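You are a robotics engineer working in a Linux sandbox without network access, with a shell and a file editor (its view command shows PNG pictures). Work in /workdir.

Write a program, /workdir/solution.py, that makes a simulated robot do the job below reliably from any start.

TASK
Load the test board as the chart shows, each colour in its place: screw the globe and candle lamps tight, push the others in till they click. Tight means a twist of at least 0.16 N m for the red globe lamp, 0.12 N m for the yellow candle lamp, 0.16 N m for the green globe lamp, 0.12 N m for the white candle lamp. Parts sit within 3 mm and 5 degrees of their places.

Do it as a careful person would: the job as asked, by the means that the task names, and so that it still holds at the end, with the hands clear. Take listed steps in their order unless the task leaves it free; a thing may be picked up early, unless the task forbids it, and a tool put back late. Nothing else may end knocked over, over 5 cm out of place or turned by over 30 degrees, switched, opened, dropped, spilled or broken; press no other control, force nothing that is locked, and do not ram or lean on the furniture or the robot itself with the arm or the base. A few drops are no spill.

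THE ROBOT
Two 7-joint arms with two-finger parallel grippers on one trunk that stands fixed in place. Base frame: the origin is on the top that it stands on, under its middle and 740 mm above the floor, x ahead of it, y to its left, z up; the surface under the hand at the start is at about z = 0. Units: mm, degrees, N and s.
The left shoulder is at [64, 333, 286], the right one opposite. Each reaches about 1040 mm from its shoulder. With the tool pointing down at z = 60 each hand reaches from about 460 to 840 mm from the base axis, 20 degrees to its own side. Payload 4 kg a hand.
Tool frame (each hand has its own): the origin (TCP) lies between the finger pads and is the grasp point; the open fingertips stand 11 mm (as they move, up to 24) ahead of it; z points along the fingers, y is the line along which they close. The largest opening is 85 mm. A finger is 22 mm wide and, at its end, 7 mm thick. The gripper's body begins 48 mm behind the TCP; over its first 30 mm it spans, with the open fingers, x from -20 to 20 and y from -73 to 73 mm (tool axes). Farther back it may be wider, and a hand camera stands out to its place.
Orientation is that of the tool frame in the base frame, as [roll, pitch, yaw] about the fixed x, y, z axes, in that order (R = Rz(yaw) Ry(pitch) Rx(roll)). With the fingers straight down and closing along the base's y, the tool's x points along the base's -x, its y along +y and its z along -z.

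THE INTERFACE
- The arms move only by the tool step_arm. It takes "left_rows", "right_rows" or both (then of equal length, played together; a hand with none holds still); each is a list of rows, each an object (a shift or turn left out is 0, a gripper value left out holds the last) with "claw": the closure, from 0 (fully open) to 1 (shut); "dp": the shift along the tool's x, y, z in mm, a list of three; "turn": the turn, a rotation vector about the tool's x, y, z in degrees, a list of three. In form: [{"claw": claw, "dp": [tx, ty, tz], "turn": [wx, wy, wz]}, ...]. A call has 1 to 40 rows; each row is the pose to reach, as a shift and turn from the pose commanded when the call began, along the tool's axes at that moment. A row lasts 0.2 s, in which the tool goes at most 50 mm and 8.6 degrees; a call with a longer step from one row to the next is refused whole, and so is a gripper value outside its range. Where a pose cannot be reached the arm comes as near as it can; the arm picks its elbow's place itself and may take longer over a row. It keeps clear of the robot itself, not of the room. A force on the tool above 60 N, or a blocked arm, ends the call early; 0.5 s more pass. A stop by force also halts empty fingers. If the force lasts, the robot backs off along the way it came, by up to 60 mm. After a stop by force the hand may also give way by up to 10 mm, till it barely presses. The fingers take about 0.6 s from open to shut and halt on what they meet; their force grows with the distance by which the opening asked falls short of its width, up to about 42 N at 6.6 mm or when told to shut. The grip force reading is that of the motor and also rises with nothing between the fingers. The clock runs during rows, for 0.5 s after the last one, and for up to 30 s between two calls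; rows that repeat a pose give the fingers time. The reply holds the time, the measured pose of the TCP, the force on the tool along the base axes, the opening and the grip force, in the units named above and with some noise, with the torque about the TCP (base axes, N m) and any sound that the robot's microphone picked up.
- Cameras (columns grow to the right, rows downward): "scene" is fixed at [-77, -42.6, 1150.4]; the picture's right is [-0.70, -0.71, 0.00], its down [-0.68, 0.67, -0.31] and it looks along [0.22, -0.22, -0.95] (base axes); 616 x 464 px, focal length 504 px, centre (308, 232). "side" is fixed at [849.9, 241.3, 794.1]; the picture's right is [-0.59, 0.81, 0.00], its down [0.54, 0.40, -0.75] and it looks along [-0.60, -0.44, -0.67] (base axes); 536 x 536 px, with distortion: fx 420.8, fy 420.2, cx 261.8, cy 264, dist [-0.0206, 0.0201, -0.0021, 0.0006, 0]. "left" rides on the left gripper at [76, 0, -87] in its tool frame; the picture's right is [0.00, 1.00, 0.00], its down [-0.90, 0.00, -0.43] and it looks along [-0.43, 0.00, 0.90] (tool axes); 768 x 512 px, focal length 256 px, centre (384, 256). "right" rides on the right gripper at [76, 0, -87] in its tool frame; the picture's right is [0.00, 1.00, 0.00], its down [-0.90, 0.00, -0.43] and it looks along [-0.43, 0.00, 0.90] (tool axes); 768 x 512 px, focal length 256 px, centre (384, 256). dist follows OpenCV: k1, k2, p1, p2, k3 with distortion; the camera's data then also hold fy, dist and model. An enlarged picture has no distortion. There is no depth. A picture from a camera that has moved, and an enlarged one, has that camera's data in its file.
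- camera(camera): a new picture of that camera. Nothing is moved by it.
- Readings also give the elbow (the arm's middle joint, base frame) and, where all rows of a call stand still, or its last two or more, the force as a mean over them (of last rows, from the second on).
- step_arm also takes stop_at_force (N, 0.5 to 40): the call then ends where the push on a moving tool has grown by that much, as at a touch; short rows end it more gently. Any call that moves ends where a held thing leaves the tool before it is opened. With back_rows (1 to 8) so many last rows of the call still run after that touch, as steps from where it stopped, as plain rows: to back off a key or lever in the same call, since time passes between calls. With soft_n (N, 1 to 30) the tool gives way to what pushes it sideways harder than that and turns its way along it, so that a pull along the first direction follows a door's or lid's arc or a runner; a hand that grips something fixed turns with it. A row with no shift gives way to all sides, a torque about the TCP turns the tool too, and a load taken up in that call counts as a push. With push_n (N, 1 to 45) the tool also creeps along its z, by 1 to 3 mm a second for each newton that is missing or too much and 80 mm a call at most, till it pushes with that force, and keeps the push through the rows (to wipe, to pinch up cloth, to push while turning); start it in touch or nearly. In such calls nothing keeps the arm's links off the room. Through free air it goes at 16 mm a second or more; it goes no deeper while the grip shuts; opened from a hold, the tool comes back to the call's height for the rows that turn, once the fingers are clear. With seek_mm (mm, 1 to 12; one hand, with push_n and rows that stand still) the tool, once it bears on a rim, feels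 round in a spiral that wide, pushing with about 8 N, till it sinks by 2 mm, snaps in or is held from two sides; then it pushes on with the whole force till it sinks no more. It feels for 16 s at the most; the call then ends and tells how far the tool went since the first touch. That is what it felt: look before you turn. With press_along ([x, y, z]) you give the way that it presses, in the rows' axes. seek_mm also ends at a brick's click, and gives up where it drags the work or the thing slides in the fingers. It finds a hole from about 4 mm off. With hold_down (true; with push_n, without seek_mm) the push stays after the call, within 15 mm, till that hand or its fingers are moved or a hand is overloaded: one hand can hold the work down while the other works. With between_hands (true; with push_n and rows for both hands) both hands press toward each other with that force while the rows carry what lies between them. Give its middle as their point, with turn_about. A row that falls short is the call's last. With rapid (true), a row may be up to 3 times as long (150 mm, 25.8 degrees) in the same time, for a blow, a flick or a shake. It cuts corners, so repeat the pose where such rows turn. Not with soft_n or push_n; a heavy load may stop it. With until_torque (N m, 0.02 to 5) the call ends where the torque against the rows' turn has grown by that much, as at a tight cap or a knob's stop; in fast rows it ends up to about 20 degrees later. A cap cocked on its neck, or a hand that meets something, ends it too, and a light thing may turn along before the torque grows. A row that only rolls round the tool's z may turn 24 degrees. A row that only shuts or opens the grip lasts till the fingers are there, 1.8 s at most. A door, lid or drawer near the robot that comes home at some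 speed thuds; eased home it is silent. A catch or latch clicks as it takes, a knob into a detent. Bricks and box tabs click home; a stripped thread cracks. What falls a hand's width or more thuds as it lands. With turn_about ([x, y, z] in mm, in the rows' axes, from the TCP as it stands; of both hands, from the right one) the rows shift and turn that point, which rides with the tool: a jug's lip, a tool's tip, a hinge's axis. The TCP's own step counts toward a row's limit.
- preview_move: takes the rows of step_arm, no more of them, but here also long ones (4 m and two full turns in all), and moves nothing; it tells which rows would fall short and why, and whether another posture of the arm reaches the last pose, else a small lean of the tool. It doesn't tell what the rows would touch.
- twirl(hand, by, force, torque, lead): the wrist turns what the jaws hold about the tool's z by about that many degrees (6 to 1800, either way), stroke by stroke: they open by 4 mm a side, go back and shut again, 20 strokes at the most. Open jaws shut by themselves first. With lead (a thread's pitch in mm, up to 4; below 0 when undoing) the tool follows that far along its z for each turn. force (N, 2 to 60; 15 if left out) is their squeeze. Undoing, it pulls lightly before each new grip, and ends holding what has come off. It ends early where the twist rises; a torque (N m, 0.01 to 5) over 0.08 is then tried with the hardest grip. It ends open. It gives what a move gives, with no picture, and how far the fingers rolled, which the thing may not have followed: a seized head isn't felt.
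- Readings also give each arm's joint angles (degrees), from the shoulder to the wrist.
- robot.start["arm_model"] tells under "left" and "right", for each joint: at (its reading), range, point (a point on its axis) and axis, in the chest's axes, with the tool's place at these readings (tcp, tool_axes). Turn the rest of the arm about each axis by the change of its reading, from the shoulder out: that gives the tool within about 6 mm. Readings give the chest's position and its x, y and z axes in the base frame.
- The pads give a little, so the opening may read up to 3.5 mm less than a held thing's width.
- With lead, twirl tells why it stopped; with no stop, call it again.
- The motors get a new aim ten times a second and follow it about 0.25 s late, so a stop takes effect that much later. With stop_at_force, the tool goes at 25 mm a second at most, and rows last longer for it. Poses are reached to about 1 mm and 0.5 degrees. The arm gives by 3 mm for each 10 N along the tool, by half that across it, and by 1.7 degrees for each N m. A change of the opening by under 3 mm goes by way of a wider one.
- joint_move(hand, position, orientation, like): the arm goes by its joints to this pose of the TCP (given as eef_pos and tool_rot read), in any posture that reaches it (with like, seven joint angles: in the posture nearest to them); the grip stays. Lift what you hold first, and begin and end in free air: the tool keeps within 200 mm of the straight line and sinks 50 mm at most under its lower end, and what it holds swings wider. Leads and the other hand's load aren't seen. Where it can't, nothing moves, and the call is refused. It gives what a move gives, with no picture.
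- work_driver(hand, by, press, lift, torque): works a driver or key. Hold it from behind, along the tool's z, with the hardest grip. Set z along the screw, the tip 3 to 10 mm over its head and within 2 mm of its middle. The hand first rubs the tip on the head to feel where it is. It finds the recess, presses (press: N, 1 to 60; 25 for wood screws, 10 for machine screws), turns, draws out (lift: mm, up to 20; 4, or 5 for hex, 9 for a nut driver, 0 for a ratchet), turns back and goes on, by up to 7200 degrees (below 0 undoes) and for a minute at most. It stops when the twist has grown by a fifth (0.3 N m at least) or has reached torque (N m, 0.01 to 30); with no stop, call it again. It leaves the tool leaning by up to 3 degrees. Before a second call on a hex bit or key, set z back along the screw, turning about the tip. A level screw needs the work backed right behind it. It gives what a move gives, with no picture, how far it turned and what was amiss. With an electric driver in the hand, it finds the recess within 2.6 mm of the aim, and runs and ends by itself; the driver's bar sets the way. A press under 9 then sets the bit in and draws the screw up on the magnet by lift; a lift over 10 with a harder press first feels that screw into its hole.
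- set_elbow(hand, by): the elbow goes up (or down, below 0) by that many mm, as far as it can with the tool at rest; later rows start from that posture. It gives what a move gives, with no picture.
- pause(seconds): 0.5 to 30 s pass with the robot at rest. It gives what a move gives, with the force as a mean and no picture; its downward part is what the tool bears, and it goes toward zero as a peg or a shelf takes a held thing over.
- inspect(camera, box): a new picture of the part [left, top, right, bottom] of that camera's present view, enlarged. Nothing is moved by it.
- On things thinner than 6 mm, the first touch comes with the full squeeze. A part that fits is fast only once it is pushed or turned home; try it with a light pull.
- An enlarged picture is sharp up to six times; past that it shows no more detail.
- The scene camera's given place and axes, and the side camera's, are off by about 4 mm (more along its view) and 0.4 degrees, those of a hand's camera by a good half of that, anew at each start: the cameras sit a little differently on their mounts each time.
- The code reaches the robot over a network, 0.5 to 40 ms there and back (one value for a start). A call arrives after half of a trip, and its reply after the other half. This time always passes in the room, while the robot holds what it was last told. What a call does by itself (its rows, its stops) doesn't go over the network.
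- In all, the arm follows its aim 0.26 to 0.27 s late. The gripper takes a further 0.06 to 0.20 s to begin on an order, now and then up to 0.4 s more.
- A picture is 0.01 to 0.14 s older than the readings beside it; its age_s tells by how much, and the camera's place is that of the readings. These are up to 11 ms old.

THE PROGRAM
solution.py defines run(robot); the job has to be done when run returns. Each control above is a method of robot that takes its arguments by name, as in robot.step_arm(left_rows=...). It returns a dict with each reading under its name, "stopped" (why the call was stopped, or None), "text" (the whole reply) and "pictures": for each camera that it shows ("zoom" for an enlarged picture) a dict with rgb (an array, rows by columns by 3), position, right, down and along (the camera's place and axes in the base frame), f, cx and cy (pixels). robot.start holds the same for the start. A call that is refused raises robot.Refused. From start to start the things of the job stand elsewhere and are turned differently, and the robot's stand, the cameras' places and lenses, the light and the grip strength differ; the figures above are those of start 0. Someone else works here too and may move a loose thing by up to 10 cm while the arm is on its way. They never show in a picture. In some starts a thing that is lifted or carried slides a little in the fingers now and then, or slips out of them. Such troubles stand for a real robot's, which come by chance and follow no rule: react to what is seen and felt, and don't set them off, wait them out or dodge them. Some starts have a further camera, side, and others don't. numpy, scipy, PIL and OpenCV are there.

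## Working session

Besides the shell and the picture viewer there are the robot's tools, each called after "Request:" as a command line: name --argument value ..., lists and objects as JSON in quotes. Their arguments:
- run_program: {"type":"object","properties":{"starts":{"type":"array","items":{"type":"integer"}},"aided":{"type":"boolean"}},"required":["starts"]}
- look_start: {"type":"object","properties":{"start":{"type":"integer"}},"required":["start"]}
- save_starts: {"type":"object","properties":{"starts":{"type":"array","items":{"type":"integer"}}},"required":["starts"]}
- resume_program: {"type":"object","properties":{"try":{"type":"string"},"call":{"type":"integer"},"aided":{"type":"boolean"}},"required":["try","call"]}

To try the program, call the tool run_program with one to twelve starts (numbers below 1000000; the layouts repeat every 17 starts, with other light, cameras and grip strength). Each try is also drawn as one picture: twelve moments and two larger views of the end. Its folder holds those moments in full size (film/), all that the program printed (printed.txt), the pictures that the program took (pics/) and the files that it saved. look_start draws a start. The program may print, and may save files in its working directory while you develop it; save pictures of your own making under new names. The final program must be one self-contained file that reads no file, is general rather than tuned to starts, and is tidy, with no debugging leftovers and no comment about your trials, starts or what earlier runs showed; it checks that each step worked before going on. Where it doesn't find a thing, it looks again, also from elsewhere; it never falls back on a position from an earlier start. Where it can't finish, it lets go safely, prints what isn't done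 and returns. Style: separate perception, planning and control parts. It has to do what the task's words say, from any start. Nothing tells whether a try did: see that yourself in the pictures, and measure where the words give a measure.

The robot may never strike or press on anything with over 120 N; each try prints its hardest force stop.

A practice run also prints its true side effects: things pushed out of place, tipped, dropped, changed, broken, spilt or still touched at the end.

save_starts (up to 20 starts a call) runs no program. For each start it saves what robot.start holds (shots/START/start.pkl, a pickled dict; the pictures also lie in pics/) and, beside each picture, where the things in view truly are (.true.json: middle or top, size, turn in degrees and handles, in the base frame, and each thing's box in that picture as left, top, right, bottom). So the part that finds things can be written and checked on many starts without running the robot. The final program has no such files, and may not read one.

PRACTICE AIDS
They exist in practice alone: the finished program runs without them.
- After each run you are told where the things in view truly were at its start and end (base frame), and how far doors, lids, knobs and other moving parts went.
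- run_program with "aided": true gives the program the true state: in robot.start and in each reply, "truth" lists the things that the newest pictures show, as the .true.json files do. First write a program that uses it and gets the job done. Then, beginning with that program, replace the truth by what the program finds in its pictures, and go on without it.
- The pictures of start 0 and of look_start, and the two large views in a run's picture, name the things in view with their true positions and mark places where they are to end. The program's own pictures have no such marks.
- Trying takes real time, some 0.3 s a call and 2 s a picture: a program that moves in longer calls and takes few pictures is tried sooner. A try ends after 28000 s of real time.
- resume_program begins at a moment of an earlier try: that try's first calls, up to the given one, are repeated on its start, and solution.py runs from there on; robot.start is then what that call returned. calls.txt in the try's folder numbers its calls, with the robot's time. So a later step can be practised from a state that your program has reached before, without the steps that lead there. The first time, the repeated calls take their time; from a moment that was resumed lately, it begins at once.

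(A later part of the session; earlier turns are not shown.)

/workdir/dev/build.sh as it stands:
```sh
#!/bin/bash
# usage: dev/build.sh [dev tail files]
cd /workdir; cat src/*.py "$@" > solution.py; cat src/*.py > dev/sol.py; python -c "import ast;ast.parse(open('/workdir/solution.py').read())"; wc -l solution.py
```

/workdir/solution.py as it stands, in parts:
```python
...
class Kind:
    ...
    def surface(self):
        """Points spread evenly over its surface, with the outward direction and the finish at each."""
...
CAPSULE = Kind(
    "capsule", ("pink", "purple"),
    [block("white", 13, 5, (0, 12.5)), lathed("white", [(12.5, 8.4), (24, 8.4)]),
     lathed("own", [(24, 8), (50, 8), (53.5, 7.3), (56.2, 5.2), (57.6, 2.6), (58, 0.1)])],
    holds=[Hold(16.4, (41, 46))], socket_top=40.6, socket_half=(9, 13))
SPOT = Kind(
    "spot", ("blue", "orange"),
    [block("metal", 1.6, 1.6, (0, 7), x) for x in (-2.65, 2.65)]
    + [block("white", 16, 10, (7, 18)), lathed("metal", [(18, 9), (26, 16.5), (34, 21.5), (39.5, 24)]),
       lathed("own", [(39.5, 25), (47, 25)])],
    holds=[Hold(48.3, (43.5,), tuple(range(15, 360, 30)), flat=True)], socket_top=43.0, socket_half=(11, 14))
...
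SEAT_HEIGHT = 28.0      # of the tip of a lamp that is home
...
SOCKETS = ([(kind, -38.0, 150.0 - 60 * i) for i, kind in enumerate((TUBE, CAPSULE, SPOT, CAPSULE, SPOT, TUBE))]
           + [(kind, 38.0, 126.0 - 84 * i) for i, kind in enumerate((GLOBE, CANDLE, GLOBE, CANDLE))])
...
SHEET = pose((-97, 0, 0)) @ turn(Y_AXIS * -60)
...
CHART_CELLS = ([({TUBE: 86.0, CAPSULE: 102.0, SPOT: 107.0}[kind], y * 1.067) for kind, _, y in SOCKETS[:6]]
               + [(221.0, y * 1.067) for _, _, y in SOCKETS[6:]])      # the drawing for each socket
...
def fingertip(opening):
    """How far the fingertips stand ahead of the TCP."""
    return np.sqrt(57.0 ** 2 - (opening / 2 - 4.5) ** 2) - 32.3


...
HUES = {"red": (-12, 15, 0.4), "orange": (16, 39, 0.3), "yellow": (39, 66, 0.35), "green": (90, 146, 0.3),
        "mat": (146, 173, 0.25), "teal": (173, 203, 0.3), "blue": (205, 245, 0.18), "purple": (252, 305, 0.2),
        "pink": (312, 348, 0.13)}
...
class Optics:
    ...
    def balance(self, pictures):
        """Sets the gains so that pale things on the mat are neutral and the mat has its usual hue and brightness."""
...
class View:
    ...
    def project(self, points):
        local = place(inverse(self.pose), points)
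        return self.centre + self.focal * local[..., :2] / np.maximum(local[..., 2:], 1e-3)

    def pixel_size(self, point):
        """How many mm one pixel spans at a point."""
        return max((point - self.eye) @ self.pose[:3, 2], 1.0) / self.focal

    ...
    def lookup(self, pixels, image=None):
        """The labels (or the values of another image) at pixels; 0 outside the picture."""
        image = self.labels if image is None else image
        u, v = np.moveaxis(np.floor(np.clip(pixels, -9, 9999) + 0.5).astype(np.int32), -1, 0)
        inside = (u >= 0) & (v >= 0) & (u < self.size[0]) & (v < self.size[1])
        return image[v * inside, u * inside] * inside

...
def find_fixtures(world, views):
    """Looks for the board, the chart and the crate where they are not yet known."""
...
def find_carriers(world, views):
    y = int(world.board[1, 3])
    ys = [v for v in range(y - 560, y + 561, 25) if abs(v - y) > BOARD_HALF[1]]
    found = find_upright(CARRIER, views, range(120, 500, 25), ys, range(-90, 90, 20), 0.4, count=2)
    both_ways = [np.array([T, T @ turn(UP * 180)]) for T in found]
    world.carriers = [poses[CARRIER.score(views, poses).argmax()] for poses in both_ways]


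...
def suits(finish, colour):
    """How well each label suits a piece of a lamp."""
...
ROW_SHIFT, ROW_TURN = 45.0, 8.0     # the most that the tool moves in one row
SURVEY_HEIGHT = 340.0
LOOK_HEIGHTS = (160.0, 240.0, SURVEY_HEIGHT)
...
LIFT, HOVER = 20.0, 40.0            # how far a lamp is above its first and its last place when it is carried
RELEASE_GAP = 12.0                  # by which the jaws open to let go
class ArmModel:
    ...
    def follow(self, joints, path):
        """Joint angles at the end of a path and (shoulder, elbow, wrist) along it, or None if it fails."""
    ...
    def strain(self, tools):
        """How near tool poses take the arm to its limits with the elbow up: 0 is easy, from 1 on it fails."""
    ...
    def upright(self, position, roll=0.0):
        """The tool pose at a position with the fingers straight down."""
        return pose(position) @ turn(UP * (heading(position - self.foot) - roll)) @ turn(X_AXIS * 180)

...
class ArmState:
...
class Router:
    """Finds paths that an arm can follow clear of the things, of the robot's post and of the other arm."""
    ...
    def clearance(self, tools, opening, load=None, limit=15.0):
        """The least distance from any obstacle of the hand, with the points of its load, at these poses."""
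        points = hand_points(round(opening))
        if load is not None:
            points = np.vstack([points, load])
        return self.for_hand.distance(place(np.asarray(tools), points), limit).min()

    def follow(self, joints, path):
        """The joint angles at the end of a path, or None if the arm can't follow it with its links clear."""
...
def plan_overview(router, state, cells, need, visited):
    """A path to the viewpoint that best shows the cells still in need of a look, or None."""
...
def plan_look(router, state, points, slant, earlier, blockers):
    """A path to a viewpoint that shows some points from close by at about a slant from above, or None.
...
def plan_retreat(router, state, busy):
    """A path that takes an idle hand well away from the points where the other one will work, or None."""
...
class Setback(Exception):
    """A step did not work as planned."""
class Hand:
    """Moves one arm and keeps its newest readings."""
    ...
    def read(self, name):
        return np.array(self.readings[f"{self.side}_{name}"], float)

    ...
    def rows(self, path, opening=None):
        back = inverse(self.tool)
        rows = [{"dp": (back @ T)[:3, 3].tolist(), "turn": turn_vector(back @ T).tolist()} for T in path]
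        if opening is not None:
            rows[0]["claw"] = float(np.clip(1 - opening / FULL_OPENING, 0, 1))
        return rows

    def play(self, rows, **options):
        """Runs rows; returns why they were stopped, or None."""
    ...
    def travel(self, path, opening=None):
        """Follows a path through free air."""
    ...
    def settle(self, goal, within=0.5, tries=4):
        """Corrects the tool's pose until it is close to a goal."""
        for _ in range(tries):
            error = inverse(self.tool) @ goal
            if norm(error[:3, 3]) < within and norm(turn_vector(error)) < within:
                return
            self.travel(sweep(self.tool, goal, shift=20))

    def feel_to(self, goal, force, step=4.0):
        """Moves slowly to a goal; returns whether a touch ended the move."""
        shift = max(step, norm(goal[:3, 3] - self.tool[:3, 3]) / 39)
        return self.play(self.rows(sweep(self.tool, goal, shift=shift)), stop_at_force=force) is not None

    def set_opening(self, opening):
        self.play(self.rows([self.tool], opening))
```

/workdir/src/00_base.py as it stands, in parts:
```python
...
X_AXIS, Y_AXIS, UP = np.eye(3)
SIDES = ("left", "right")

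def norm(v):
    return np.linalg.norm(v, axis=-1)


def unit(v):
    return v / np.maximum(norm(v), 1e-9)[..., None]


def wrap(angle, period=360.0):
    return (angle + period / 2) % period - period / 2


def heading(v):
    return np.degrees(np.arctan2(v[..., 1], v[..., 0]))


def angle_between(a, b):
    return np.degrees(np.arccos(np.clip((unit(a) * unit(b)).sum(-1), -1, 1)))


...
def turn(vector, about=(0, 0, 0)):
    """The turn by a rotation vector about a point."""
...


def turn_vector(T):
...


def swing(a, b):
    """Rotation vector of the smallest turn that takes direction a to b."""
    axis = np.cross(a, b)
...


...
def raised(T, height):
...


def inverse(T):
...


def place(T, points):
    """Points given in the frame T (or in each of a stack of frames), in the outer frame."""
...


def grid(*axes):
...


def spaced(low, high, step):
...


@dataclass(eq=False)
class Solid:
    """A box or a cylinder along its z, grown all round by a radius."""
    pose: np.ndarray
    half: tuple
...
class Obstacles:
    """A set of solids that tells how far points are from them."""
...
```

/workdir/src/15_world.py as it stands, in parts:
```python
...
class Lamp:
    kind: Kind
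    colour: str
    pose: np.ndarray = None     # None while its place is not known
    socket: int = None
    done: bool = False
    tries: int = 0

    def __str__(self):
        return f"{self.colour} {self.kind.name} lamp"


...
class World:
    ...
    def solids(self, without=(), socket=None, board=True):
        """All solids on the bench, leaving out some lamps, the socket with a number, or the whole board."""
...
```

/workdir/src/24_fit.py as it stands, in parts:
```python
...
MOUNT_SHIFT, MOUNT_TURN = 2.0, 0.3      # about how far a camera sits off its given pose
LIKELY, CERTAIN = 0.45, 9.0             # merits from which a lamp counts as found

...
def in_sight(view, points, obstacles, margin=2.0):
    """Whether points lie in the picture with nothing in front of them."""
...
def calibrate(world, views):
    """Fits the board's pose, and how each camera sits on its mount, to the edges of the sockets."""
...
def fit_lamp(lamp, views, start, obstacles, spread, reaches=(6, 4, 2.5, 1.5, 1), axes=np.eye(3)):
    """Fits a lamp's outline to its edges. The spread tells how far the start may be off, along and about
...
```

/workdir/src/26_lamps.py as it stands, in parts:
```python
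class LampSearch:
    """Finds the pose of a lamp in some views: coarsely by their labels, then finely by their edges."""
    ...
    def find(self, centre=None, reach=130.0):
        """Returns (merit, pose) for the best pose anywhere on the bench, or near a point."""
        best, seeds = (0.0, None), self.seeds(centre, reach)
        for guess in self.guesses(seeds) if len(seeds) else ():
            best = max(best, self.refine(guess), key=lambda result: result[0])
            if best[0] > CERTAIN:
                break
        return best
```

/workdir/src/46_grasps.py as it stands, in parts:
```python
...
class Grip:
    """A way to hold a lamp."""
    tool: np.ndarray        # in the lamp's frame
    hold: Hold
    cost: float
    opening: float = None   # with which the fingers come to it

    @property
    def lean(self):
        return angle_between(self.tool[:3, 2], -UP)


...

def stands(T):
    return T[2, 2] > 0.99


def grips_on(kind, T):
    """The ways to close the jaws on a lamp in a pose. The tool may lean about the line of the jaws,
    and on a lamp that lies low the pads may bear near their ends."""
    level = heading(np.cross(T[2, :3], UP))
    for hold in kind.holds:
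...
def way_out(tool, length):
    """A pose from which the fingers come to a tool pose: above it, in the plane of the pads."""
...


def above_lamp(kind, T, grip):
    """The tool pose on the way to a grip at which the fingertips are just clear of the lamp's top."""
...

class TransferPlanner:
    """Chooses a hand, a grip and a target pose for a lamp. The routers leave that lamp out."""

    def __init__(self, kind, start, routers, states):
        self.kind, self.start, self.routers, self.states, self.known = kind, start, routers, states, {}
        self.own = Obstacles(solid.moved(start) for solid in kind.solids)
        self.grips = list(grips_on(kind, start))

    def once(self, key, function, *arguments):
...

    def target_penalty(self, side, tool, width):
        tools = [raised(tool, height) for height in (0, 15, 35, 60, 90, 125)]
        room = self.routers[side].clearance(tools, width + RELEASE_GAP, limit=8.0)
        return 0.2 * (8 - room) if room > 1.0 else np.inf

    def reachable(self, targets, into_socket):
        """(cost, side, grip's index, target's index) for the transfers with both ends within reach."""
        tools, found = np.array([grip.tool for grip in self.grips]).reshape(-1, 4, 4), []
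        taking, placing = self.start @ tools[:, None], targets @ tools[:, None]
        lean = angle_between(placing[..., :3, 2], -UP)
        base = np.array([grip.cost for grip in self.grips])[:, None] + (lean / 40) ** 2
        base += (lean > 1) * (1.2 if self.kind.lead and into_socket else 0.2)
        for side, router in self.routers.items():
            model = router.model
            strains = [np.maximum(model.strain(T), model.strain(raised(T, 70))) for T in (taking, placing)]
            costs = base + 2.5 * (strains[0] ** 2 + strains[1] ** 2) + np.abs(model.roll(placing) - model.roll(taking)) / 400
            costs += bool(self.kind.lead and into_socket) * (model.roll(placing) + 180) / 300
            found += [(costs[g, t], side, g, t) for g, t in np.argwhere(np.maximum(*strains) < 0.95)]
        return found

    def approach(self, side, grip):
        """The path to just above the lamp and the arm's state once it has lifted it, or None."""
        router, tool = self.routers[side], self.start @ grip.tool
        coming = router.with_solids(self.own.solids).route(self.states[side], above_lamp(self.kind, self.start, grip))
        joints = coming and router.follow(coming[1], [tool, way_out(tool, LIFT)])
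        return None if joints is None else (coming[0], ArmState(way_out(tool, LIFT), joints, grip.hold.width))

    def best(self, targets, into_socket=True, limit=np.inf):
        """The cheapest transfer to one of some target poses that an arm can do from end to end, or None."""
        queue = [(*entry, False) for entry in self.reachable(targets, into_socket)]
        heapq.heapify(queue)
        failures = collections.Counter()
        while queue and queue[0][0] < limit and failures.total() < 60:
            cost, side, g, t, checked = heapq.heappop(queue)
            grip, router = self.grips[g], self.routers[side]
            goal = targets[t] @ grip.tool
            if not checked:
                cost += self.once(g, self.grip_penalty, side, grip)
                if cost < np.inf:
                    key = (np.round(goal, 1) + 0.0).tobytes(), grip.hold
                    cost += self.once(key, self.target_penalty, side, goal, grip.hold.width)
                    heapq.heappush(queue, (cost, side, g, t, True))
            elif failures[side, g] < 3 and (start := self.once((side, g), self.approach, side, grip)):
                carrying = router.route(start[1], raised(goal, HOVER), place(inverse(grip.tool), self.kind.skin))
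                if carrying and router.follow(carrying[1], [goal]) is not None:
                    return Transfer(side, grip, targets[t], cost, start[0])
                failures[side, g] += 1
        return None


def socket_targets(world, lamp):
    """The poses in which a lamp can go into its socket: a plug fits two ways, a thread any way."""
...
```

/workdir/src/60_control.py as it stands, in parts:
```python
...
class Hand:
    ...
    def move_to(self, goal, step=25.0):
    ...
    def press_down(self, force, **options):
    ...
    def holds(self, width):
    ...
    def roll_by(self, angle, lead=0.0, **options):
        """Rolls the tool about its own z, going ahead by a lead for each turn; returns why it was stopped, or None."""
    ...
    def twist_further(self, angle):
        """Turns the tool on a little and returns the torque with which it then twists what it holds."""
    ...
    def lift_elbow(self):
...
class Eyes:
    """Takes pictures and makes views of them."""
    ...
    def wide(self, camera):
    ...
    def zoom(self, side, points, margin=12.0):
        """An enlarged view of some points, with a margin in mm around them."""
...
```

```bash
cd /workdir; cat > src/28_measure.py <<'E'
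def presence(world, lamp, view):
    """How well a view shows a lamp where it is thought to be: about 1 if it is there, below 0 if not,
    and None if that place is out of sight."""
    points, normals, finishes = lamp.kind.surface
    points = place(lamp.pose, points)
    facing = (normals @ lamp.pose[:3, :3].T * unit(view.eye - points)).sum(1) > 0.35
    seen = facing & in_sight(view, points, Obstacles(world.solids(without=[lamp]) + world.columns), 0.5)
    if seen.sum() < 0.5 * facing.sum():
        return None
    labels = view.lookup(view.project(points[seen]))
    return np.mean([suits(finish, lamp.colour)[label] for finish, label in zip(finishes[seen], labels)])


def measure_lamp(world, lamp, views, find_plug=False):
    """Refines the pose of a lamp on the bench from close views. Returns (quality of the fit, pose)."""
    obstacles, leans = Obstacles(world.solids(without=[lamp]) + world.columns), 12.0 * (not stands(lamp.pose))
    spread = (4, 4, 3, leans, leans, 15)
    fit = fit_lamp(lamp, views, lamp.pose, obstacles, spread)
    if find_plug:
        starts = [fit[1] @ turn(UP * yaw) for yaw in range(0, 180, 20)]
        fit = max((fit_lamp(lamp, views, T, obstacles, spread, reaches=(2, 1.2, 0.8)) for T in starts), key=first)
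    return fit


def measure_held(world, lamp, view, held):
    """Refines the pose of a held lamp in the tool's frame. Returns (quality of the fit, pose)."""
    quality, T = fit_lamp(lamp, [view], view.tool @ held, Obstacles(world.solids(without=[lamp])),
                          (1.2, 0.5, 4, 1.5, 4, 1.5), axes=view.tool[:3, :3])
    return quality, inverse(view.tool) @ T


def is_home(world, lamp, view):
    """Whether a view shows a lamp upright and at full depth in its socket."""
    seat = lamp.pose
    quality, T = fit_lamp(lamp, [view], seat, Obstacles(world.solids(without=[lamp])), (0.5, 0.5, 6, 1.5, 1.5, 3))
    return quality > 0.25 and norm(T[:3, 3] - seat[:3, 3]) < 4.5 and angle_between(T[:3, 2], UP) < 4


E
python - <<'E'
p='/workdir/src/00_base.py'; s=open(p).read()
s=s.replace('''def norm(v):''','''def first(pair):
    return pair[0]


def norm(v):''')
open(p,'w').write(s)
p='/workdir/src/26_lamps.py'; s=open(p).read()
s=s.replace("key=lambda result: result[0])","key=first)")
open(p,'w').write(s)
p='/workdir/src/15_world.py'; s=open(p).read()
s=s.replace('''    socket: int = None
    done: bool = False
    tries: int = 0

    def __str__(self):
        return f"{self.colour} {self.kind.name} lamp"
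''','''    last_seen: np.ndarray = None
    socket: int = None
    threaded: bool = False      # whether its thread has taken in its socket
    done: bool = False
    tries: int = 0

    def __str__(self):
        return f"{self.colour} {self.kind.name} lamp"

    @property
    def points(self):
        return place(self.pose, self.kind.surface[0][:40])

    def lose(self, position=None):
        """Forgets its pose, and keeps the place near which to look for it."""
        self.last_seen = place(self.pose, self.kind.heart) if position is None else position
        self.pose, self.threaded, self.done = None, False, False
''')
s=s.replace('''

@dataclass(eq=False)
class World:''','''

def stands(T):
    return T[2, 2] > 0.99


@dataclass(eq=False)
class World:''')
open(p,'w').write(s)
p='/workdir/src/46_grasps.py'; s=open(p).read()
s=s.replace('''def stands(T):
    return T[2, 2] > 0.99


''','')
s=s.replace('''    cost: float
    path: list = None       # to just above the lamp
''','''    cost: float
''')
s=s.replace('''        """The path to just above the lamp and the arm's state once it has lifted it, or None."""''','''        """The arm's state once it has lifted the lamp, or None if it can't get there."""''')
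s=s.replace("else (coming[0], ArmState(way_out(tool, LIFT), joints, grip.hold.width))","else ArmState(way_out(tool, LIFT), joints, grip.hold.width)")
s=s.replace("(start := self.once((side, g), self.approach, side, grip))","(lifted := self.once((side, g), self.approach, side, grip))").replace("router.route(start[1], raised","router.route(lifted, raised").replace("targets[t], cost, start[0])","targets[t], cost)")
s=s.replace('''    def reachable(self, targets, into_socket):''','''    def reachable(self, targets, sides, into_socket):''').replace('''        for side, router in self.routers.items():
            model = router.model
''','''        for side in sides:
            model = self.routers[side].model
''').replace("def best(self, targets, into_socket=True, limit=np.inf):","def best(self, targets, sides=SIDES, into_socket=True, limit=np.inf):").replace("self.reachable(targets, into_socket)","self.reachable(targets, sides, into_socket)")
s=s.replace('''    def target_penalty(self, side, tool, width):
        tools = [raised(tool, height) for height in (0, 15, 35, 60, 90, 125)]
        room = self.routers[side].clearance(tools, width + RELEASE_GAP, limit=8.0)
''','''    def target_penalty(self, side, tool, width):
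        room = room_to_let_go(self.routers[side], tool, width)
''').replace('''class TransferPlanner:''','''def room_to_let_go(router, tool, width):
    """The least distance from any obstacle of a hand that opens at a pose and rises from it."""
    return router.clearance([raised(tool, h) for h in (0, 15, 35, 60, 90, 125)], width + RELEASE_GAP, limit=8.0)


class TransferPlanner:''')
open(p,'w').write(s)
E
cat > src/48_sockets.py <<'E'
def likely_side(models, points, active):
    """The side whose hand gets to some points most easily."""
    def effort(side):
        tools = np.array([models[side].upright(point * (1, 1, 0) + UP * 90) for point in points])
        return (models[side].strain(tools) ** 2).sum() + norm(tools[:, :3, 3] - models[side].foot).sum() / 2000

    return min(models, key=lambda side: effort(side) + 0.1 * (side != active))


def plan_catch(router, state, seat, lead):
    """Tool poses that turn a held lamp about its socket's axis, by up to a quarter turn, so that its thread takes."""
    path, joints = [], state.joints
    for angle in range(6, 91, 6):
        tool = raised(turn(UP * -angle, seat[:3, 3]) @ state.tool, -lead * angle / 360)
        joints = router.follow(joints, [tool])
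        if joints is None or router.model.strain(tool) > 0.97 or room_to_let_go(router, tool, state.opening) < 2:
            break
        path.append(tool)
    return path


def roll_room(router, state, sign):
    """By how many degrees the tool can roll one way (1 or -1) from where it is."""
    joints, angle, roll = state.joints, 0.0, router.model.roll(state.tool)
    while sign * roll + angle < 140:
        joints = router.follow(joints, [state.tool @ turn(UP * sign * (angle + 10))])
        if joints is None or np.abs(joints[6] - router.model.limits[6]).min() < 15:
            break
        angle += 10
    return angle


def screwing_pose(model, lamp, roll):
    """The tool pose in which the jaws are round an upright lamp, right on its axis."""
    hold = lamp.kind.holds[0]
    return model.upright(lamp.pose[:3, 3] + UP * (hold.heights[0] + fingertip(hold.width) - 14), roll)


E
cat > src/70_scout.py <<'E'
# ======================================================================================
# The job
# ======================================================================================

class Cell:
    """The robot with what it knows of its bench."""

    def __init__(self, robot):
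        readings = dict(robot.start)
        self.hands = {side: Hand(robot, side, readings) for side in SIDES}
        self.models = {side: hand.model for side, hand in self.hands.items()}
        self.eyes = Eyes(robot, self.hands)
        self.world = World([model.column for model in self.models.values()])
        self.active = None      # the side of the hand at work

    def other(self, hand):
        return self.hands[SIDES[hand.side == SIDES[0]]]

    def router(self, hand, without=(), socket=None):
        return Router(self.world, hand.model, self.other(hand).solids, without, socket)

    def engage(self, side, points):
        """Takes the other arm out of the way of the hand that is to work at some points, and returns that hand."""
        hand, self.active = self.hands[side], side
        idle = self.other(hand)
        busy = np.vstack([points, (np.asarray(points) + hand.model.foot) / 2])
        idle.travel(plan_retreat(self.router(idle), idle.state, busy))
        hand.lift_elbow()
        return hand

    def nearest_hand(self, points):
        return self.engage(likely_side(self.models, points, self.active), points)


class Scout:
    """Moves the cameras about to find the things on the bench and to measure them."""

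    def __init__(self, cell):
        self.cell, self.world, self.eyes = cell, cell.world, cell.eyes
        self.visited = []

    def survey(self):
        """Finds the board, reads the chart and finds the lamps."""
        for hand in self.cell.hands.values():
            hand.move_to(raised(hand.tool, SURVEY_HEIGHT - hand.tool[2, 3]), ROW_SHIFT)
        views = [self.eyes.wide(camera) for camera in self.eyes.optics]
        self.eyes.balance(views)
        find_fixtures(self.world, views)
        for _ in range(3):
            views += self.overview(self.bench_cells())
            self.eyes.balance(views)
            find_fixtures(self.world, views)
            if self.world.board is not None and self.world.chart is not None:
                break
        else:
            raise Setback("the board and its chart were not found")
        calibrate(self.world, views + self.board_views())
        find_carriers(self.world, views)
        self.read_chart(views)
        for lamp in sorted(self.world.lamps, key=lambda lamp: (lamp.colour not in HUES, lamp.colour)):
            merit, T = LampSearch(self.world, lamp, views).find()
            lamp.pose = T if merit > DOUBTFUL else None

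    def bench_cells(self):
        middle, half = (0, 700) if self.world.board is None else (self.world.board[1, 3], 480)
        return grid(spaced(90, 510, 60), middle + spaced(-half, half, 60), [30])

    def overview(self, cells, close=False):
        """Views that show each of some cells about three times."""
        views, need = [], np.full(len(cells), 3.0)
        distances = {side: norm(cells - model.foot) for side, model in self.cell.models.items()}
        for side in sorted(SIDES, key=lambda side: distances[side].mean()):
            own = distances[side] < np.minimum(*distances.values()) + 150
            if not own.any() or need[own].mean() < 0.5:
                continue
            hand = self.cell.engage(side, cells[own].mean(0, keepdims=True))
            for _ in range(5):
                path = plan_overview(self.cell.router(hand), hand.state, cells[own], need[own], self.visited)
                if not path:
                    break
                hand.travel(path)
                hand.lift_elbow()
                self.visited.append(hand.tool)
                views.append(self.eyes.zoom(side, cells, 40) if close else self.eyes.wide(side))
                need = np.maximum(need - well_seen(views[-1], cells), 0)
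        return views

    def look(self, hand, points, slant, earlier=(), without=()):
        """Brings a hand's camera to where it sees some points well; returns whether there is such a place."""
        router = self.cell.router(hand)
        blockers = Obstacles(self.world.solids(without) + self.world.columns + self.cell.other(hand).solids)
        path = plan_look(router, hand.state, points, slant, earlier, blockers)
        hand.travel(path)
        return bool(path)

    def board_views(self):
        """Close views of the sockets from above by both hands, each with its camera turned three ways."""
        tops = place(self.world.board, [(x, y, kind.socket_top + 6) for kind, x, y in SOCKETS])
        views = []
        for side in sorted(SIDES, key=lambda side: side != self.cell.active):
            hand, own = self.cell.engage(side, tops), []
            near = tops[np.argsort(norm(tops - hand.model.foot))[:5]]
            for _ in range(3):
                if self.look(hand, near, 15, own):
                    own.append(self.eyes.zoom(side, near, 30))
            views += own
        return views

    def read_chart(self, views):
        cells = place(self.world.chart @ SHEET, [(x, y, 5) for x, y in CHART_CELLS])
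        looks = []
        while not read_chart(self.world, looks or views):
            hand = self.cell.nearest_hand([self.world.board[:3, 3]])
            if len(looks) > 3 or not self.look(hand, cells, 55, looks):
                raise Setback("the chart could not be read")
            looks.append(self.eyes.zoom(hand.side, cells, 30))

    def find_again(self, lamp):
        """Looks for a lamp near its last place, then farther around, then all over the bench."""
        for reach in (130.0, 300.0, None) if lamp.last_seen is not None else (None,):
            centre = reach and lamp.last_seen * (1, 1, 0)
            cells = centre + grid(*[np.linspace(-reach, reach, 5)] * 2, [30]) if reach else self.bench_cells()
            views = self.overview(cells, close=True)
            merit, T = LampSearch(self.world, lamp, views).find(centre, reach) if views else (0, None)
            if merit > LIKELY:
                lamp.pose = T
                return
        raise Setback(f"the {lamp} was not found")

    def check_around(self, view):
        """Looks again for the loose lamps that a view doesn't show in their places."""
        for lamp in self.world.lamps:
            if lamp.pose is not None and not lamp.done and (presence(self.world, lamp, view) or 0) < -0.3:
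                lamp.lose()
                raise Setback(f"the {lamp} is no longer where it was")

    def examine(self, hand, lamp):
        """Measures a lamp from close by; returns the views."""
        views, has_plug = [], lamp.kind in (SPOT, CAPSULE)
        for slant in (55, 55) if has_plug or not stands(lamp.pose) else (35,):
            if self.look(hand, lamp.points, slant, views, [lamp]):
                self.check_around(self.eyes.wide(hand.side))
                views.append(self.eyes.zoom(hand.side, lamp.points))
        self.measure(lamp, views, has_plug)
        return views

    def measure(self, lamp, views, find_plug=False):
        """Refines a lamp's pose, if the newest of its views still shows it in its place."""
        if views and (presence(self.world, lamp, views[-1]) or 0) < -0.3:
            lamp.lose()
            raise Setback(f"the {lamp} is no longer where it was")
        quality, T = measure_lamp(self.world, lamp, views, find_plug)
        if quality < 0.25:
            lamp.lose()
            raise Setback(f"the {lamp} could not be measured")
        lamp.pose = T


E
cat > src/74_loader.py <<'E'
@dataclass(eq=False)
class Load:
    """A lamp in a hand."""
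    hand: Hand
    lamp: Lamp
    hold: Hold
    held: np.ndarray        # the lamp's pose in the tool's frame
    origin: np.ndarray      # where it was picked up

    @property
    def pose(self):
        return self.hand.tool @ self.held

    def tool_for(self, T):
        return T @ inverse(self.held)


class Loader:
    """Puts lamps into their sockets."""

    def __init__(self, cell, scout):
        self.cell, self.scout, self.world, self.eyes = cell, scout, cell.world, cell.eyes
        self.load = None

    def install(self, lamp):
        """Does what is left to do for a lamp. A setback may leave it anywhere on the way."""
        if not lamp.threaded:
            self.bring(lamp)
        if lamp.threaded:
            self.screw_home(lamp)

    def bring(self, lamp):
        """Takes a lamp to its socket, or to a place from which it can be taken there."""
        seat = self.world.seat(lamp)
        ends = [lamp.pose[:3, 3], seat[:3, 3]]
        hand = self.cell.nearest_hand(ends)
        views = self.scout.examine(hand, lamp)
        routers = {side: Router(self.world, model, [], [lamp], lamp.socket) for side, model in self.cell.models.items()}
        planner = TransferPlanner(lamp.kind, lamp.pose, routers, {side: h.state for side, h in self.cell.hands.items()})
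        targets = socket_targets(self.world, lamp)
        transfer = planner.best(targets, [hand.side], limit=4.0) or planner.best(targets)
        if not transfer:
            raise Setback(f"no way was found to move the {lamp}")
        self.pick(self.cell.engage(transfer.side, ends), lamp, transfer.grip, views)
        self.carry(transfer.target, lamp.socket)
        if lamp.kind.lead:
            self.start_thread(transfer.target)
        else:
            self.plug_in(transfer.target)

    def go(self, hand, router, goal, load=None, opening=None):
        route = router.route(hand.state, goal, load)
        if not route:
            raise Setback("no clear way was found")
        hand.travel(route[0], opening)

    def pick(self, hand, lamp, grip, views):
        """Comes down on a lamp, measuring it again on the way, closes the jaws on it and lifts it."""
        self.go(hand, self.cell.router(hand), above_lamp(lamp.kind, lamp.pose, grip), opening=grip.opening)
        views.append(self.eyes.zoom(hand.side, lamp.points))
        self.scout.measure(lamp, views)
        hand.settle(above_lamp(lamp.kind, lamp.pose, grip), within=1.5, tries=1)
        if hand.feel_to(lamp.pose @ grip.tool):
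            raise Setback(f"the hand met something on its way to the {lamp}")
        views.append(self.eyes.zoom(hand.side, lamp.points))
        self.scout.measure(lamp, views)
        bias = pose(hand.tool[:3, 3] - views[-1].tool[:3, 3])
        hand.settle(bias @ lamp.pose @ grip.tool, within=0.8, tries=2)
        held = inverse(hand.tool) @ bias @ lamp.pose
        hand.set_opening(0)
        self.load = Load(hand, lamp, grip.hold, held_between_pads(held, grip), lamp.pose)
        self.check_grip()
        if hand.feel_to(way_out(hand.tool, LIFT), force=12):
            self.check_grip()
            raise Setback(f"the {lamp} did not come free")
        self.look_at_load()

    def check_grip(self):
        if not self.load.hand.holds(self.load.hold.width):
            raise Setback(f"the {self.load.lamp} is not in the fingers as it should be")

    def look_at_load(self):
        """Measures how the lamp sits in the fingers."""
        load = self.load
        self.check_grip()
        view = self.eyes.zoom(load.hand.side, place(load.pose, load.lamp.kind.corners))
        quality, held = measure_held(self.world, load.lamp, view, load.held)
        if quality > 0.2:
            load.held = held
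        return pose(load.hand.tool[:3, 3] - view.tool[:3, 3])

    def carry(self, target, socket=None):
        load = self.load
        router = self.cell.router(load.hand, [load.lamp], socket)
        self.go(load.hand, router, raised(load.tool_for(target), HOVER), place(load.held, load.lamp.kind.skin))

    def enter(self, target):
        """Lowers the held lamp toward a pose in its socket until it touches; returns how far above that pose it stops."""
        load = self.load
        goal = self.look_at_load() @ load.tool_for(target)
        above = raised(goal, load.lamp.kind.socket_top - target[2, 3] + 5)
        load.hand.move_to(above)
        load.hand.settle(above)
        load.hand.feel_to(raised(goal, -6), step=2.5)
        self.check_grip()
        return load.pose[2, 3] - target[2, 3]

    def plug_in(self, target):
        """Pushes the held lamp in until it clicks. If it stays on the rim, it feels for the opening, turned a little."""
        hand, lamp = self.load.hand, self.load.lamp
        for yaw in (0, 0, 8, -8, 16, -16):
            hand.sounds = ""
            if self.enter(target @ turn(UP * yaw)) > 3.5 and "snap" not in hand.sounds:
                hand.press_down(PRESS_FORCE, seek_mm=3)
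            else:
                hand.press_down(PRESS_FORCE)
            if "snap" in hand.sounds:
                self.let_go(target)
                self.confirm(hand, lamp)
                return
            hand.move_to(raised(self.load.tool_for(target), HOVER))
        raise Setback(f"the {lamp} did not click in")

    def start_thread(self, target):
        """Sets the held lamp into its socket and turns it so that its thread takes."""
        hand, lamp = self.load.hand, self.load.lamp
        if self.enter(target) > 5:
            hand.press_down(8, seek_mm=4)
        if self.load.pose[2, 3] - target[2, 3] > 5:
            hand.move_to(raised(self.load.tool_for(target), HOVER))
            raise Setback(f"the {lamp} did not go into its socket")
        path = plan_catch(self.cell.router(hand, [lamp], lamp.socket), hand.state, target, lamp.kind.lead)
        if path:
            hand.play(hand.rows(path), until_torque=0.15)
        lamp.threaded = True
        self.let_go(raised(target, -lamp.kind.lead * len(path) / 60), rise=False)

    def screw_home(self, lamp):
        """Turns a lamp whose thread has taken, stroke by stroke, until it is tight."""
        hand, kind = self.cell.hands[self.cell.active], lamp.kind
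        width, router = kind.holds[0].width, self.cell.router(hand, [lamp], lamp.socket)
        if angle_between(hand.tool[:3, 2], -UP) > 8 or norm(hand.tool[:3, 3] - place(lamp.pose, kind.heart)) > 30:
            hand = self.reach_round(lamp)
        snug = False
        for _ in range(9):
            hand.settle(screwing_pose(hand.model, lamp, hand.model.roll(hand.tool)), within=1.5, tries=1)
            back = roll_room(router, hand.state, -1)
            hand.roll_by(-back)
            hand.settle(screwing_pose(hand.model, lamp, hand.model.roll(hand.tool)), within=0.8, tries=2)
            hand.set_opening(0)
            if not hand.holds(width):
                lamp.lose()
                raise Setback(f"the {lamp} is not in its socket")
            start = hand.model.roll(hand.tool)
            end, twist = start + roll_room(router, hand.state, 1), 0.0
            while twist < 2 * kind.tight and (left := end - hand.model.roll(hand.tool)) > 4:
                if snug:
                    twist = hand.twist_further(3.5)
                    snug = twist > 0.07
                else:
                    snug = hand.roll_by(left, kind.lead, until_torque=0.1) is not None
            sunk = kind.lead * (hand.model.roll(hand.tool) - start) / 360
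            lamp.pose = raised(lamp.pose, -min(sunk, lamp.pose[2, 3] - SEAT_HEIGHT))
            hand.set_opening(width + RELEASE_GAP)
            if twist >= 2 * kind.tight:
                lamp.pose = self.world.seat(lamp)
                self.rise(hand)
                self.confirm(hand, lamp)
                return
        lamp.lose()
        raise Setback(f"the {lamp} did not get tight")

    def reach_round(self, lamp):
        """Puts the open jaws of a hand round a lamp in its socket, from straight above."""
        self.rise(self.cell.hands[self.cell.active])
        hand = self.cell.nearest_hand([lamp.pose[:3, 3]])
        goal = screwing_pose(hand.model, lamp, -90)
        self.go(hand, self.cell.router(hand), raised(goal, 70), opening=lamp.kind.holds[0].width + 22)
        if not is_home(self.world, lamp, self.eyes.zoom(hand.side, lamp.points)):
            lamp.lose()
            raise Setback(f"the {lamp} does not stand upright in its socket")
        if hand.feel_to(goal):
            raise Setback(f"the hand met something on its way to the {lamp}")
        return hand

    def let_go(self, T, rise=True):
        """Opens the jaws on the held lamp, which is now in a pose."""
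        load, self.load = self.load, None
        load.lamp.pose = T
        load.hand.set_opening(load.hold.width + RELEASE_GAP)
        if rise:
            self.rise(load.hand)

    def rise(self, hand):
        """Takes the fingers straight up until they are above all lamps, or as far as the arm can go."""
        hand.travel(plan_rise(hand.model, hand.state))

    def confirm(self, hand, lamp):
        lamp.done = is_home(self.world, lamp, self.eyes.zoom(hand.side, lamp.points))
        if not lamp.done:
            lamp.lose()
            raise Setback(f"the {lamp} is not home in its socket")

    def set_down(self, target):
        """Lowers the held lamp onto the bench and lets go of it."""
        self.carry(target)
        goal = self.look_at_load() @ self.load.tool_for(target)
        self.load.hand.move_to(raised(goal, 8))
        self.load.hand.feel_to(raised(goal, -4), force=2.5, step=1.5)
        self.let_go(target)

    def free_hands(self):
        """After a setback: puts down what is held, and takes the hands up."""
        load = self.load
        if load and load.hand.opening > 3:
            try:
                self.set_down(load.origin)
            except Setback:
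                load.hand.feel_to(raised(load.hand.tool, -150))
        if self.load:
            self.load = None
            load.lamp.lose(load.hand.tool[:3, 3])
            load.hand.set_opening(load.hold.width + RELEASE_GAP)
        for hand in self.cell.hands.values():
            self.rise(hand)


E
cat > src/78_run.py <<'E'
MOST_TRIES = 6


def next_lamp(cell):
    """The lamp to work on: threads before plugs, and first those that lie, while the board has most room."""
    def rank(lamp):
        if lamp.pose is None:
            return lamp.tries > 2, -1
        side = likely_side(cell.models, [lamp.pose[:3, 3], cell.world.seat(lamp)[:3, 3]], cell.active)
        return lamp.tries > 2, not lamp.kind.lead, not lamp.threaded, stands(lamp.pose), side != cell.active

    return min((lamp for lamp in cell.world.lamps if not lamp.done and lamp.tries < MOST_TRIES), key=rank, default=None)


def load_board(cell):
    scout = Scout(cell)
    loader = Loader(cell, scout)
    scout.survey()
    while lamp := next_lamp(cell):
        try:
            if lamp.pose is None:
                scout.find_again(lamp)
            else:
                loader.install(lamp)
        except Setback as setback:
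            print(f"{lamp}: {setback}")
            lamp.tries += 1
            loader.free_hands()


def run(robot):
    cell = Cell(robot)
    try:
        load_board(cell)
    except Setback as setback:
        print(f"Stopped: {setback}.")
    left = [str(lamp) for lamp in cell.world.lamps if not lamp.done]
    print("Not done: " + ", ".join(left) + "." if left else "All lamps are in their sockets.")
E
python - <<'E'
p='/workdir/src/24_fit.py'; s=open(p).read()
s=s.replace("LIKELY, CERTAIN = 0.45, 9.0             # merits from which a lamp counts as found","DOUBTFUL, LIKELY, CERTAIN = 0.22, 0.4, 0.95     # merits of a lamp's pose")
open(p,'w').write(s)
p='/workdir/src/28_measure.py'; s=open(p).read()
s='''def well_seen(view, points):
    """Whether a view shows points clearly, from near enough and from above."""
    around = view.project(points)[:, None] + 15 / view.pixel_size(points.mean(0)) * grid((-1, 1), (-1, 1))
    steep = angle_between(view.eye - points, UP) < 58
    return (view.lookup(around) > 0).all(1) & steep & (place(inverse(view.pose), points)[:, 2] < 600)


'''+s
open(p,'w').write(s)
p='/workdir/src/48_sockets.py'; s=open(p).read()
s=s.replace('''def plan_catch(''','''def held_between_pads(held, grip):
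    """The pose that a lamp takes in the tool's frame when the jaws close: in their middle, and square to them."""
    planned, point = inverse(grip.tool), UP * grip.tool[2, 3]
    if grip.hold.flat:
        held = turn(swing(held[:3, :3] @ grip.tool[:3, 1], Y_AXIS), place(held, point)) @ held
    return pose(Y_AXIS * (place(planned, point) - place(held, point))) @ held


def plan_rise(model, state):
    """A path straight up until the fingers are above all lamps, or as far as the arm can go."""
    path, joints = [], state.joints
    for height in spaced(0, max(LOOK_HEIGHTS[0] - state.tool[2, 3], 0), 20)[1:]:
        result = model.follow(joints, [way_out(state.tool, height)])
        if result is None:
            break
        path, joints = path + [way_out(state.tool, height)], result[0]
    return path


def plan_catch(''')
open(p,'w').write(s)
E
cat > dev/tail_log.py <<'E'


# ---- development logging (not part of the final program) ----
import pickle, time, traceback
np.set_printoptions(precision=1, suppress=True, linewidth=200)
_out = open('dev.txt', 'w', buffering=1); _print = print; _S = dict(n=0, t=0, truth={}, tag='', log=[], cell=None)
def dev(*a): _out.write(f"[{_S['n']} {_S['t']:.0f}s] " + ' '.join(str(x) for x in a) + '\n')
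def print(*a): dev('PRINT', *a); _print(*a)
class _Proxy:
    def __init__(s, r): s.r = r; s.start = r.start; s.Refused = r.Refused; s.last = dict(r.start); s.truth(r.start)
    def truth(s, o):
        for t in o.get('truth', []):
            if t['name'].endswith('lamp'): _S['truth'][t['name'].split()[0]] = dict(t, n=_S['n'])
    def __getattr__(s, name):
        def f(**k):
            try: o = getattr(s.r, name)(**k)
            except s.r.Refused as e: dev('REFUSED', name, e); raise
            _S['n'] += 1; _S['t'] = o.get('t', _S['t']); s.last.update(o); s.truth(o)
            odd = {a: str(b)[:200] for a, b in o.items() if not a.startswith(('left_', 'right_', 'chest', 'truth', 'pictures', 'text', 'stopped')) and a != 't'}
            opts = {a: (np.round(b, 2) if not isinstance(b, str) else b) for a, b in k.items() if not a.endswith('rows')}
            side = 'left' if 'left_rows' in k else 'right' if 'right_rows' in k else None
            if side and (opts or odd or o['stopped'] or 'claw' in k[side + '_rows'][0]):
                dev('   ', side[0], len(k[side + '_rows']), opts, 'p', o[side + '_eef_pos'], 'w', o[side + '_width'], 'F', o[side + '_contact_force'], 'Tz', o[side + '_torque'][2], (o['stopped'] or '')[:110], odd or '')
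            elif odd: dev('   ', name, odd)
            if o.get('pictures') and name in ('camera', 'inspect'):
                key, p = list(o['pictures'].items())[0]; c = _S['cell']
                _S['log'].append(dict(n=_S['n'], key=key, cam=k['camera'], box=k.get('box'), tag=_S['tag'], pic={a: b for a, b in p.items() if a != 'rgb'},
                    state={a: b for a, b in s.last.items() if a not in ('pictures', 'arm_model', 'text')}, lamps={l.colour: l.pose for l in c.world.lamps},
                    held=_S.get('loader') and _S['loader'].load and (_S['loader'].load.lamp.colour, _S['loader'].load.held, _S['loader'].load.hold.width)))
            return o
        return f
def _err(lamp, T):
    t = _S['truth'].get(lamp.colour)
    if T is None: return 'None'
    s = f"tip {T[:3, 3]} tilt {angle_between(T[:3, 2], UP):.1f} yaw {heading(T[:3, 0]):.1f}"
    if t:
        c = lamp.kind.corners; s += f" ERR({_S['n'] - t['n']}) {place(T, (c.min(0) + c.max(0)) / 2) - t['centre']} tilt {t.get('tilt')} dyaw {wrap(heading(T[:3, 0]) - t['yaw'], 180):.1f}"
    return s
def _wrap(owner, name, after=None, tag=False):
    g = owner if isinstance(owner, dict) else None; f = g[name] if g else getattr(owner, name)
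    def w(*a, **k):
        old = _S['tag']; t = time.process_time()
        if tag: _S['tag'] = name + ''.join(':' + x.colour for x in a if isinstance(x, Lamp)); dev('>>', _S['tag'])
        try: r = f(*a, **k)
        finally: _S['tag'] = old
        if after and (m := after(r, *a, **k)): dev('  ', name, m, f'cpu {time.process_time() - t:.1f}')
        return r
    g.__setitem__(name, w) if g else setattr(owner, name, w)
_G = globals()
for _c, _names in ((Scout, 'survey overview board_views read_chart find_again examine'), (Loader, 'pick carry plug_in start_thread screw_home reach_round confirm set_down free_hands')):
    for _n in _names.split(): _wrap(_c, _n, tag=True)
_wrap(Cell, '__init__', lambda r, s, robot: _S.update(cell=s)); _wrap(Loader, '__init__', lambda r, s, *a: _S.update(loader=s))
_wrap(_G, 'calibrate', lambda r, w, v: f"{w.board[:2, 3]} {heading(w.board[:3, 0]):.2f} " + ' '.join(f'{k}{o.correction[:3, 3]}{turn_vector(o.correction)}' for k, o in _S['cell'].eyes.optics.items()))
_wrap(LampSearch, 'find', lambda r, s, *a: f"{s.lamp.colour} {r[0]:.2f} {_err(s.lamp, r[1])}")
_wrap(_G, 'measure_lamp', lambda r, w, l, v, *a, **k: f"{l.colour} {len(v)} q {r[0]:.2f} {_err(l, r[1])}")
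_wrap(_G, 'measure_held', lambda r, w, l, v, h, *a, **k: f"{l.colour} q {r[0]:.2f} d {r[1][:3, 3] - h[:3, 3]} {turn_vector(r[1] @ inverse(h))} {_err(l, v.tool @ r[1])}")
_wrap(_G, 'is_home', lambda r, w, l, v, *a, **k: f"{l.colour} {r} {_err(l, l.pose)}")
_wrap(_G, 'presence', lambda r, w, l, v: r is not None and r < 0.3 and f"{l.colour} {r:.2f} {_err(l, l.pose)}")
_wrap(TransferPlanner, 'best', lambda r, *a, **k: r and f"{r.side} lean {r.grip.lean:.0f} w {r.grip.hold.width} open {r.grip.opening} at {r.grip.tool[:3, 3]} cost {r.cost:.1f}" or 'None')
_wrap(Hand, 'twist_further', lambda r, *a: f'{r:.2f}')
_wrap(Loader, 'enter', lambda r, *a, **k: f'{r:.1f}')
_run = run
def run(robot):
    try: _run(_Proxy(robot))
    except Exception: dev(traceback.format_exc()); _print(traceback.format_exc()[-600:])
    finally:
        w = _S['cell'].world; dev('END cpu', round(time.process_time()))
        pickle.dump(dict(log=_S['log'], start={k: v for k, v in robot.start.items() if k != 'pictures'}, world=(w.board, w.chart, w.crate, w.carriers), sockets={l.colour: l.socket for l in w.lamps},
                         optics={k: vars(o) for k, o in _S['cell'].eyes.optics.items()}), open('job.pkl', 'wb'))
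E
dev/build.sh dev/tail_log.py; python -c "
import sys; sys.path.insert(0,'dev'); import sol"; python -m pyflakes solution.py 2>/dev/null | head
```

```text
2133 solution.py
```

Request:
run_program --starts '[0]' --aided true

```text
start 0: the program ran to its end; ended at 1348 s after 703 calls; force stops 0; side effects: none; picture: runs/010_start0/film.png
truly, at the start (base frame, mm): blue spot lamp middle [404.0, -424.0, 24.0], turned -48.0 degrees; orange spot lamp middle [152.0, 67.0, 24.0], turned 104.0 degrees; pink capsule lamp middle [112.0, -631.0, 29.0], turned 102.0 degrees; purple capsule lamp middle [213.0, 154.0, 29.0], turned 55.0 degrees; red globe lamp middle [322.0, -505.0, 50.0], turned -112.0 degrees; yellow candle lamp middle [145.0, -47.0, 47.0], turned 106.0 degrees; green globe lamp middle [398.0, 207.0, 44.0], turned -127.0 degrees; white candle lamp middle [416.0, -313.0, 47.0], turned -49.0 degrees; black tube lamp middle [427.0, 80.0, 51.0], turned -82.0 degrees; teal tube lamp middle [486.0, -653.0, 51.0], turned 72.0 degrees; loading chart middle [564.0, -150.0, 133.0], turned -88.0 degrees; lamp carrier middle [310.0, 65.0, 13.0], turned -90.0 degrees; lamp carrier middle [331.0, -593.0, 13.0], turned -86.0 degrees; parts crate middle [620.0, -710.0, 45.0], turned -92.0 degrees
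truly, at the end (base frame, mm): blue spot lamp middle [249.0, -220.0, 52.0], turned 89.0 degrees; orange spot lamp middle [191.0, 57.0, 15.0], turned 107.0 degrees; pink capsule lamp middle [112.0, -631.0, 29.0], turned 102.0 degrees; purple capsule lamp middle [213.0, 154.0, 29.0], turned 55.0 degrees; red globe lamp middle [325.0, -124.0, 72.0], turned -44.0 degrees; yellow candle lamp middle [325.0, -208.0, 75.0], turned 62.0 degrees; green globe lamp middle [325.0, -292.0, 72.0], turned 144.0 degrees; white candle lamp middle [325.0, -376.0, 75.0], turned -59.0 degrees; black tube lamp middle [249.0, -100.0, 79.0], turned -87.0 degrees; teal tube lamp middle [249.0, -400.0, 79.0], turned 90.0 degrees; loading chart middle [564.0, -150.0, 133.0], turned -88.0 degrees; lamp carrier middle [310.0, 65.0, 13.0], turned -90.0 degrees
purple capsule lamp: the purple capsule lamp was not found
purple capsule lamp: the arm fell short of a pose
purple capsule lamp: the arm fell short of a pose
red globe lamp: the arm fell short of a pose
red globe lamp: the arm fell short of a pose
red globe lamp: the arm fell short of a pose
green globe lamp: the green globe lamp could not be measured
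green globe lamp: the green globe lamp could not be measured
green globe lamp: the green globe lamp could not be measured
blue spot lamp: the arm fell short of a pose
blue spot lamp: the blue spot lamp is no longer where it was
pink capsule lamp: no clear way was found
pink capsule lamp: no clear way was found
pink capsule lamp: no clear way was found
teal tube lamp: the teal tube lamp did not click in
orange spot lamp: no clear way was found
orange spot lamp: the orange spot lamp is no longer where it was
orange spot lamp: no clear way was found
purple capsule lamp: the purple capsule lamp was not found
purple capsule lamp: the purple capsule lamp was not found
purple capsule lamp: the purple capsule lamp was not found
orange spot lamp: no clear way was found
orange spot lamp: no clear way was found
orange spot lamp: no clear way was found
pink capsule lamp: no clear way was found
pink capsule lamp: no clear way was found
pink capsule lamp: no clear way was found
Not done: orange spot lamp, pink capsule lamp, purple capsule lamp.
```

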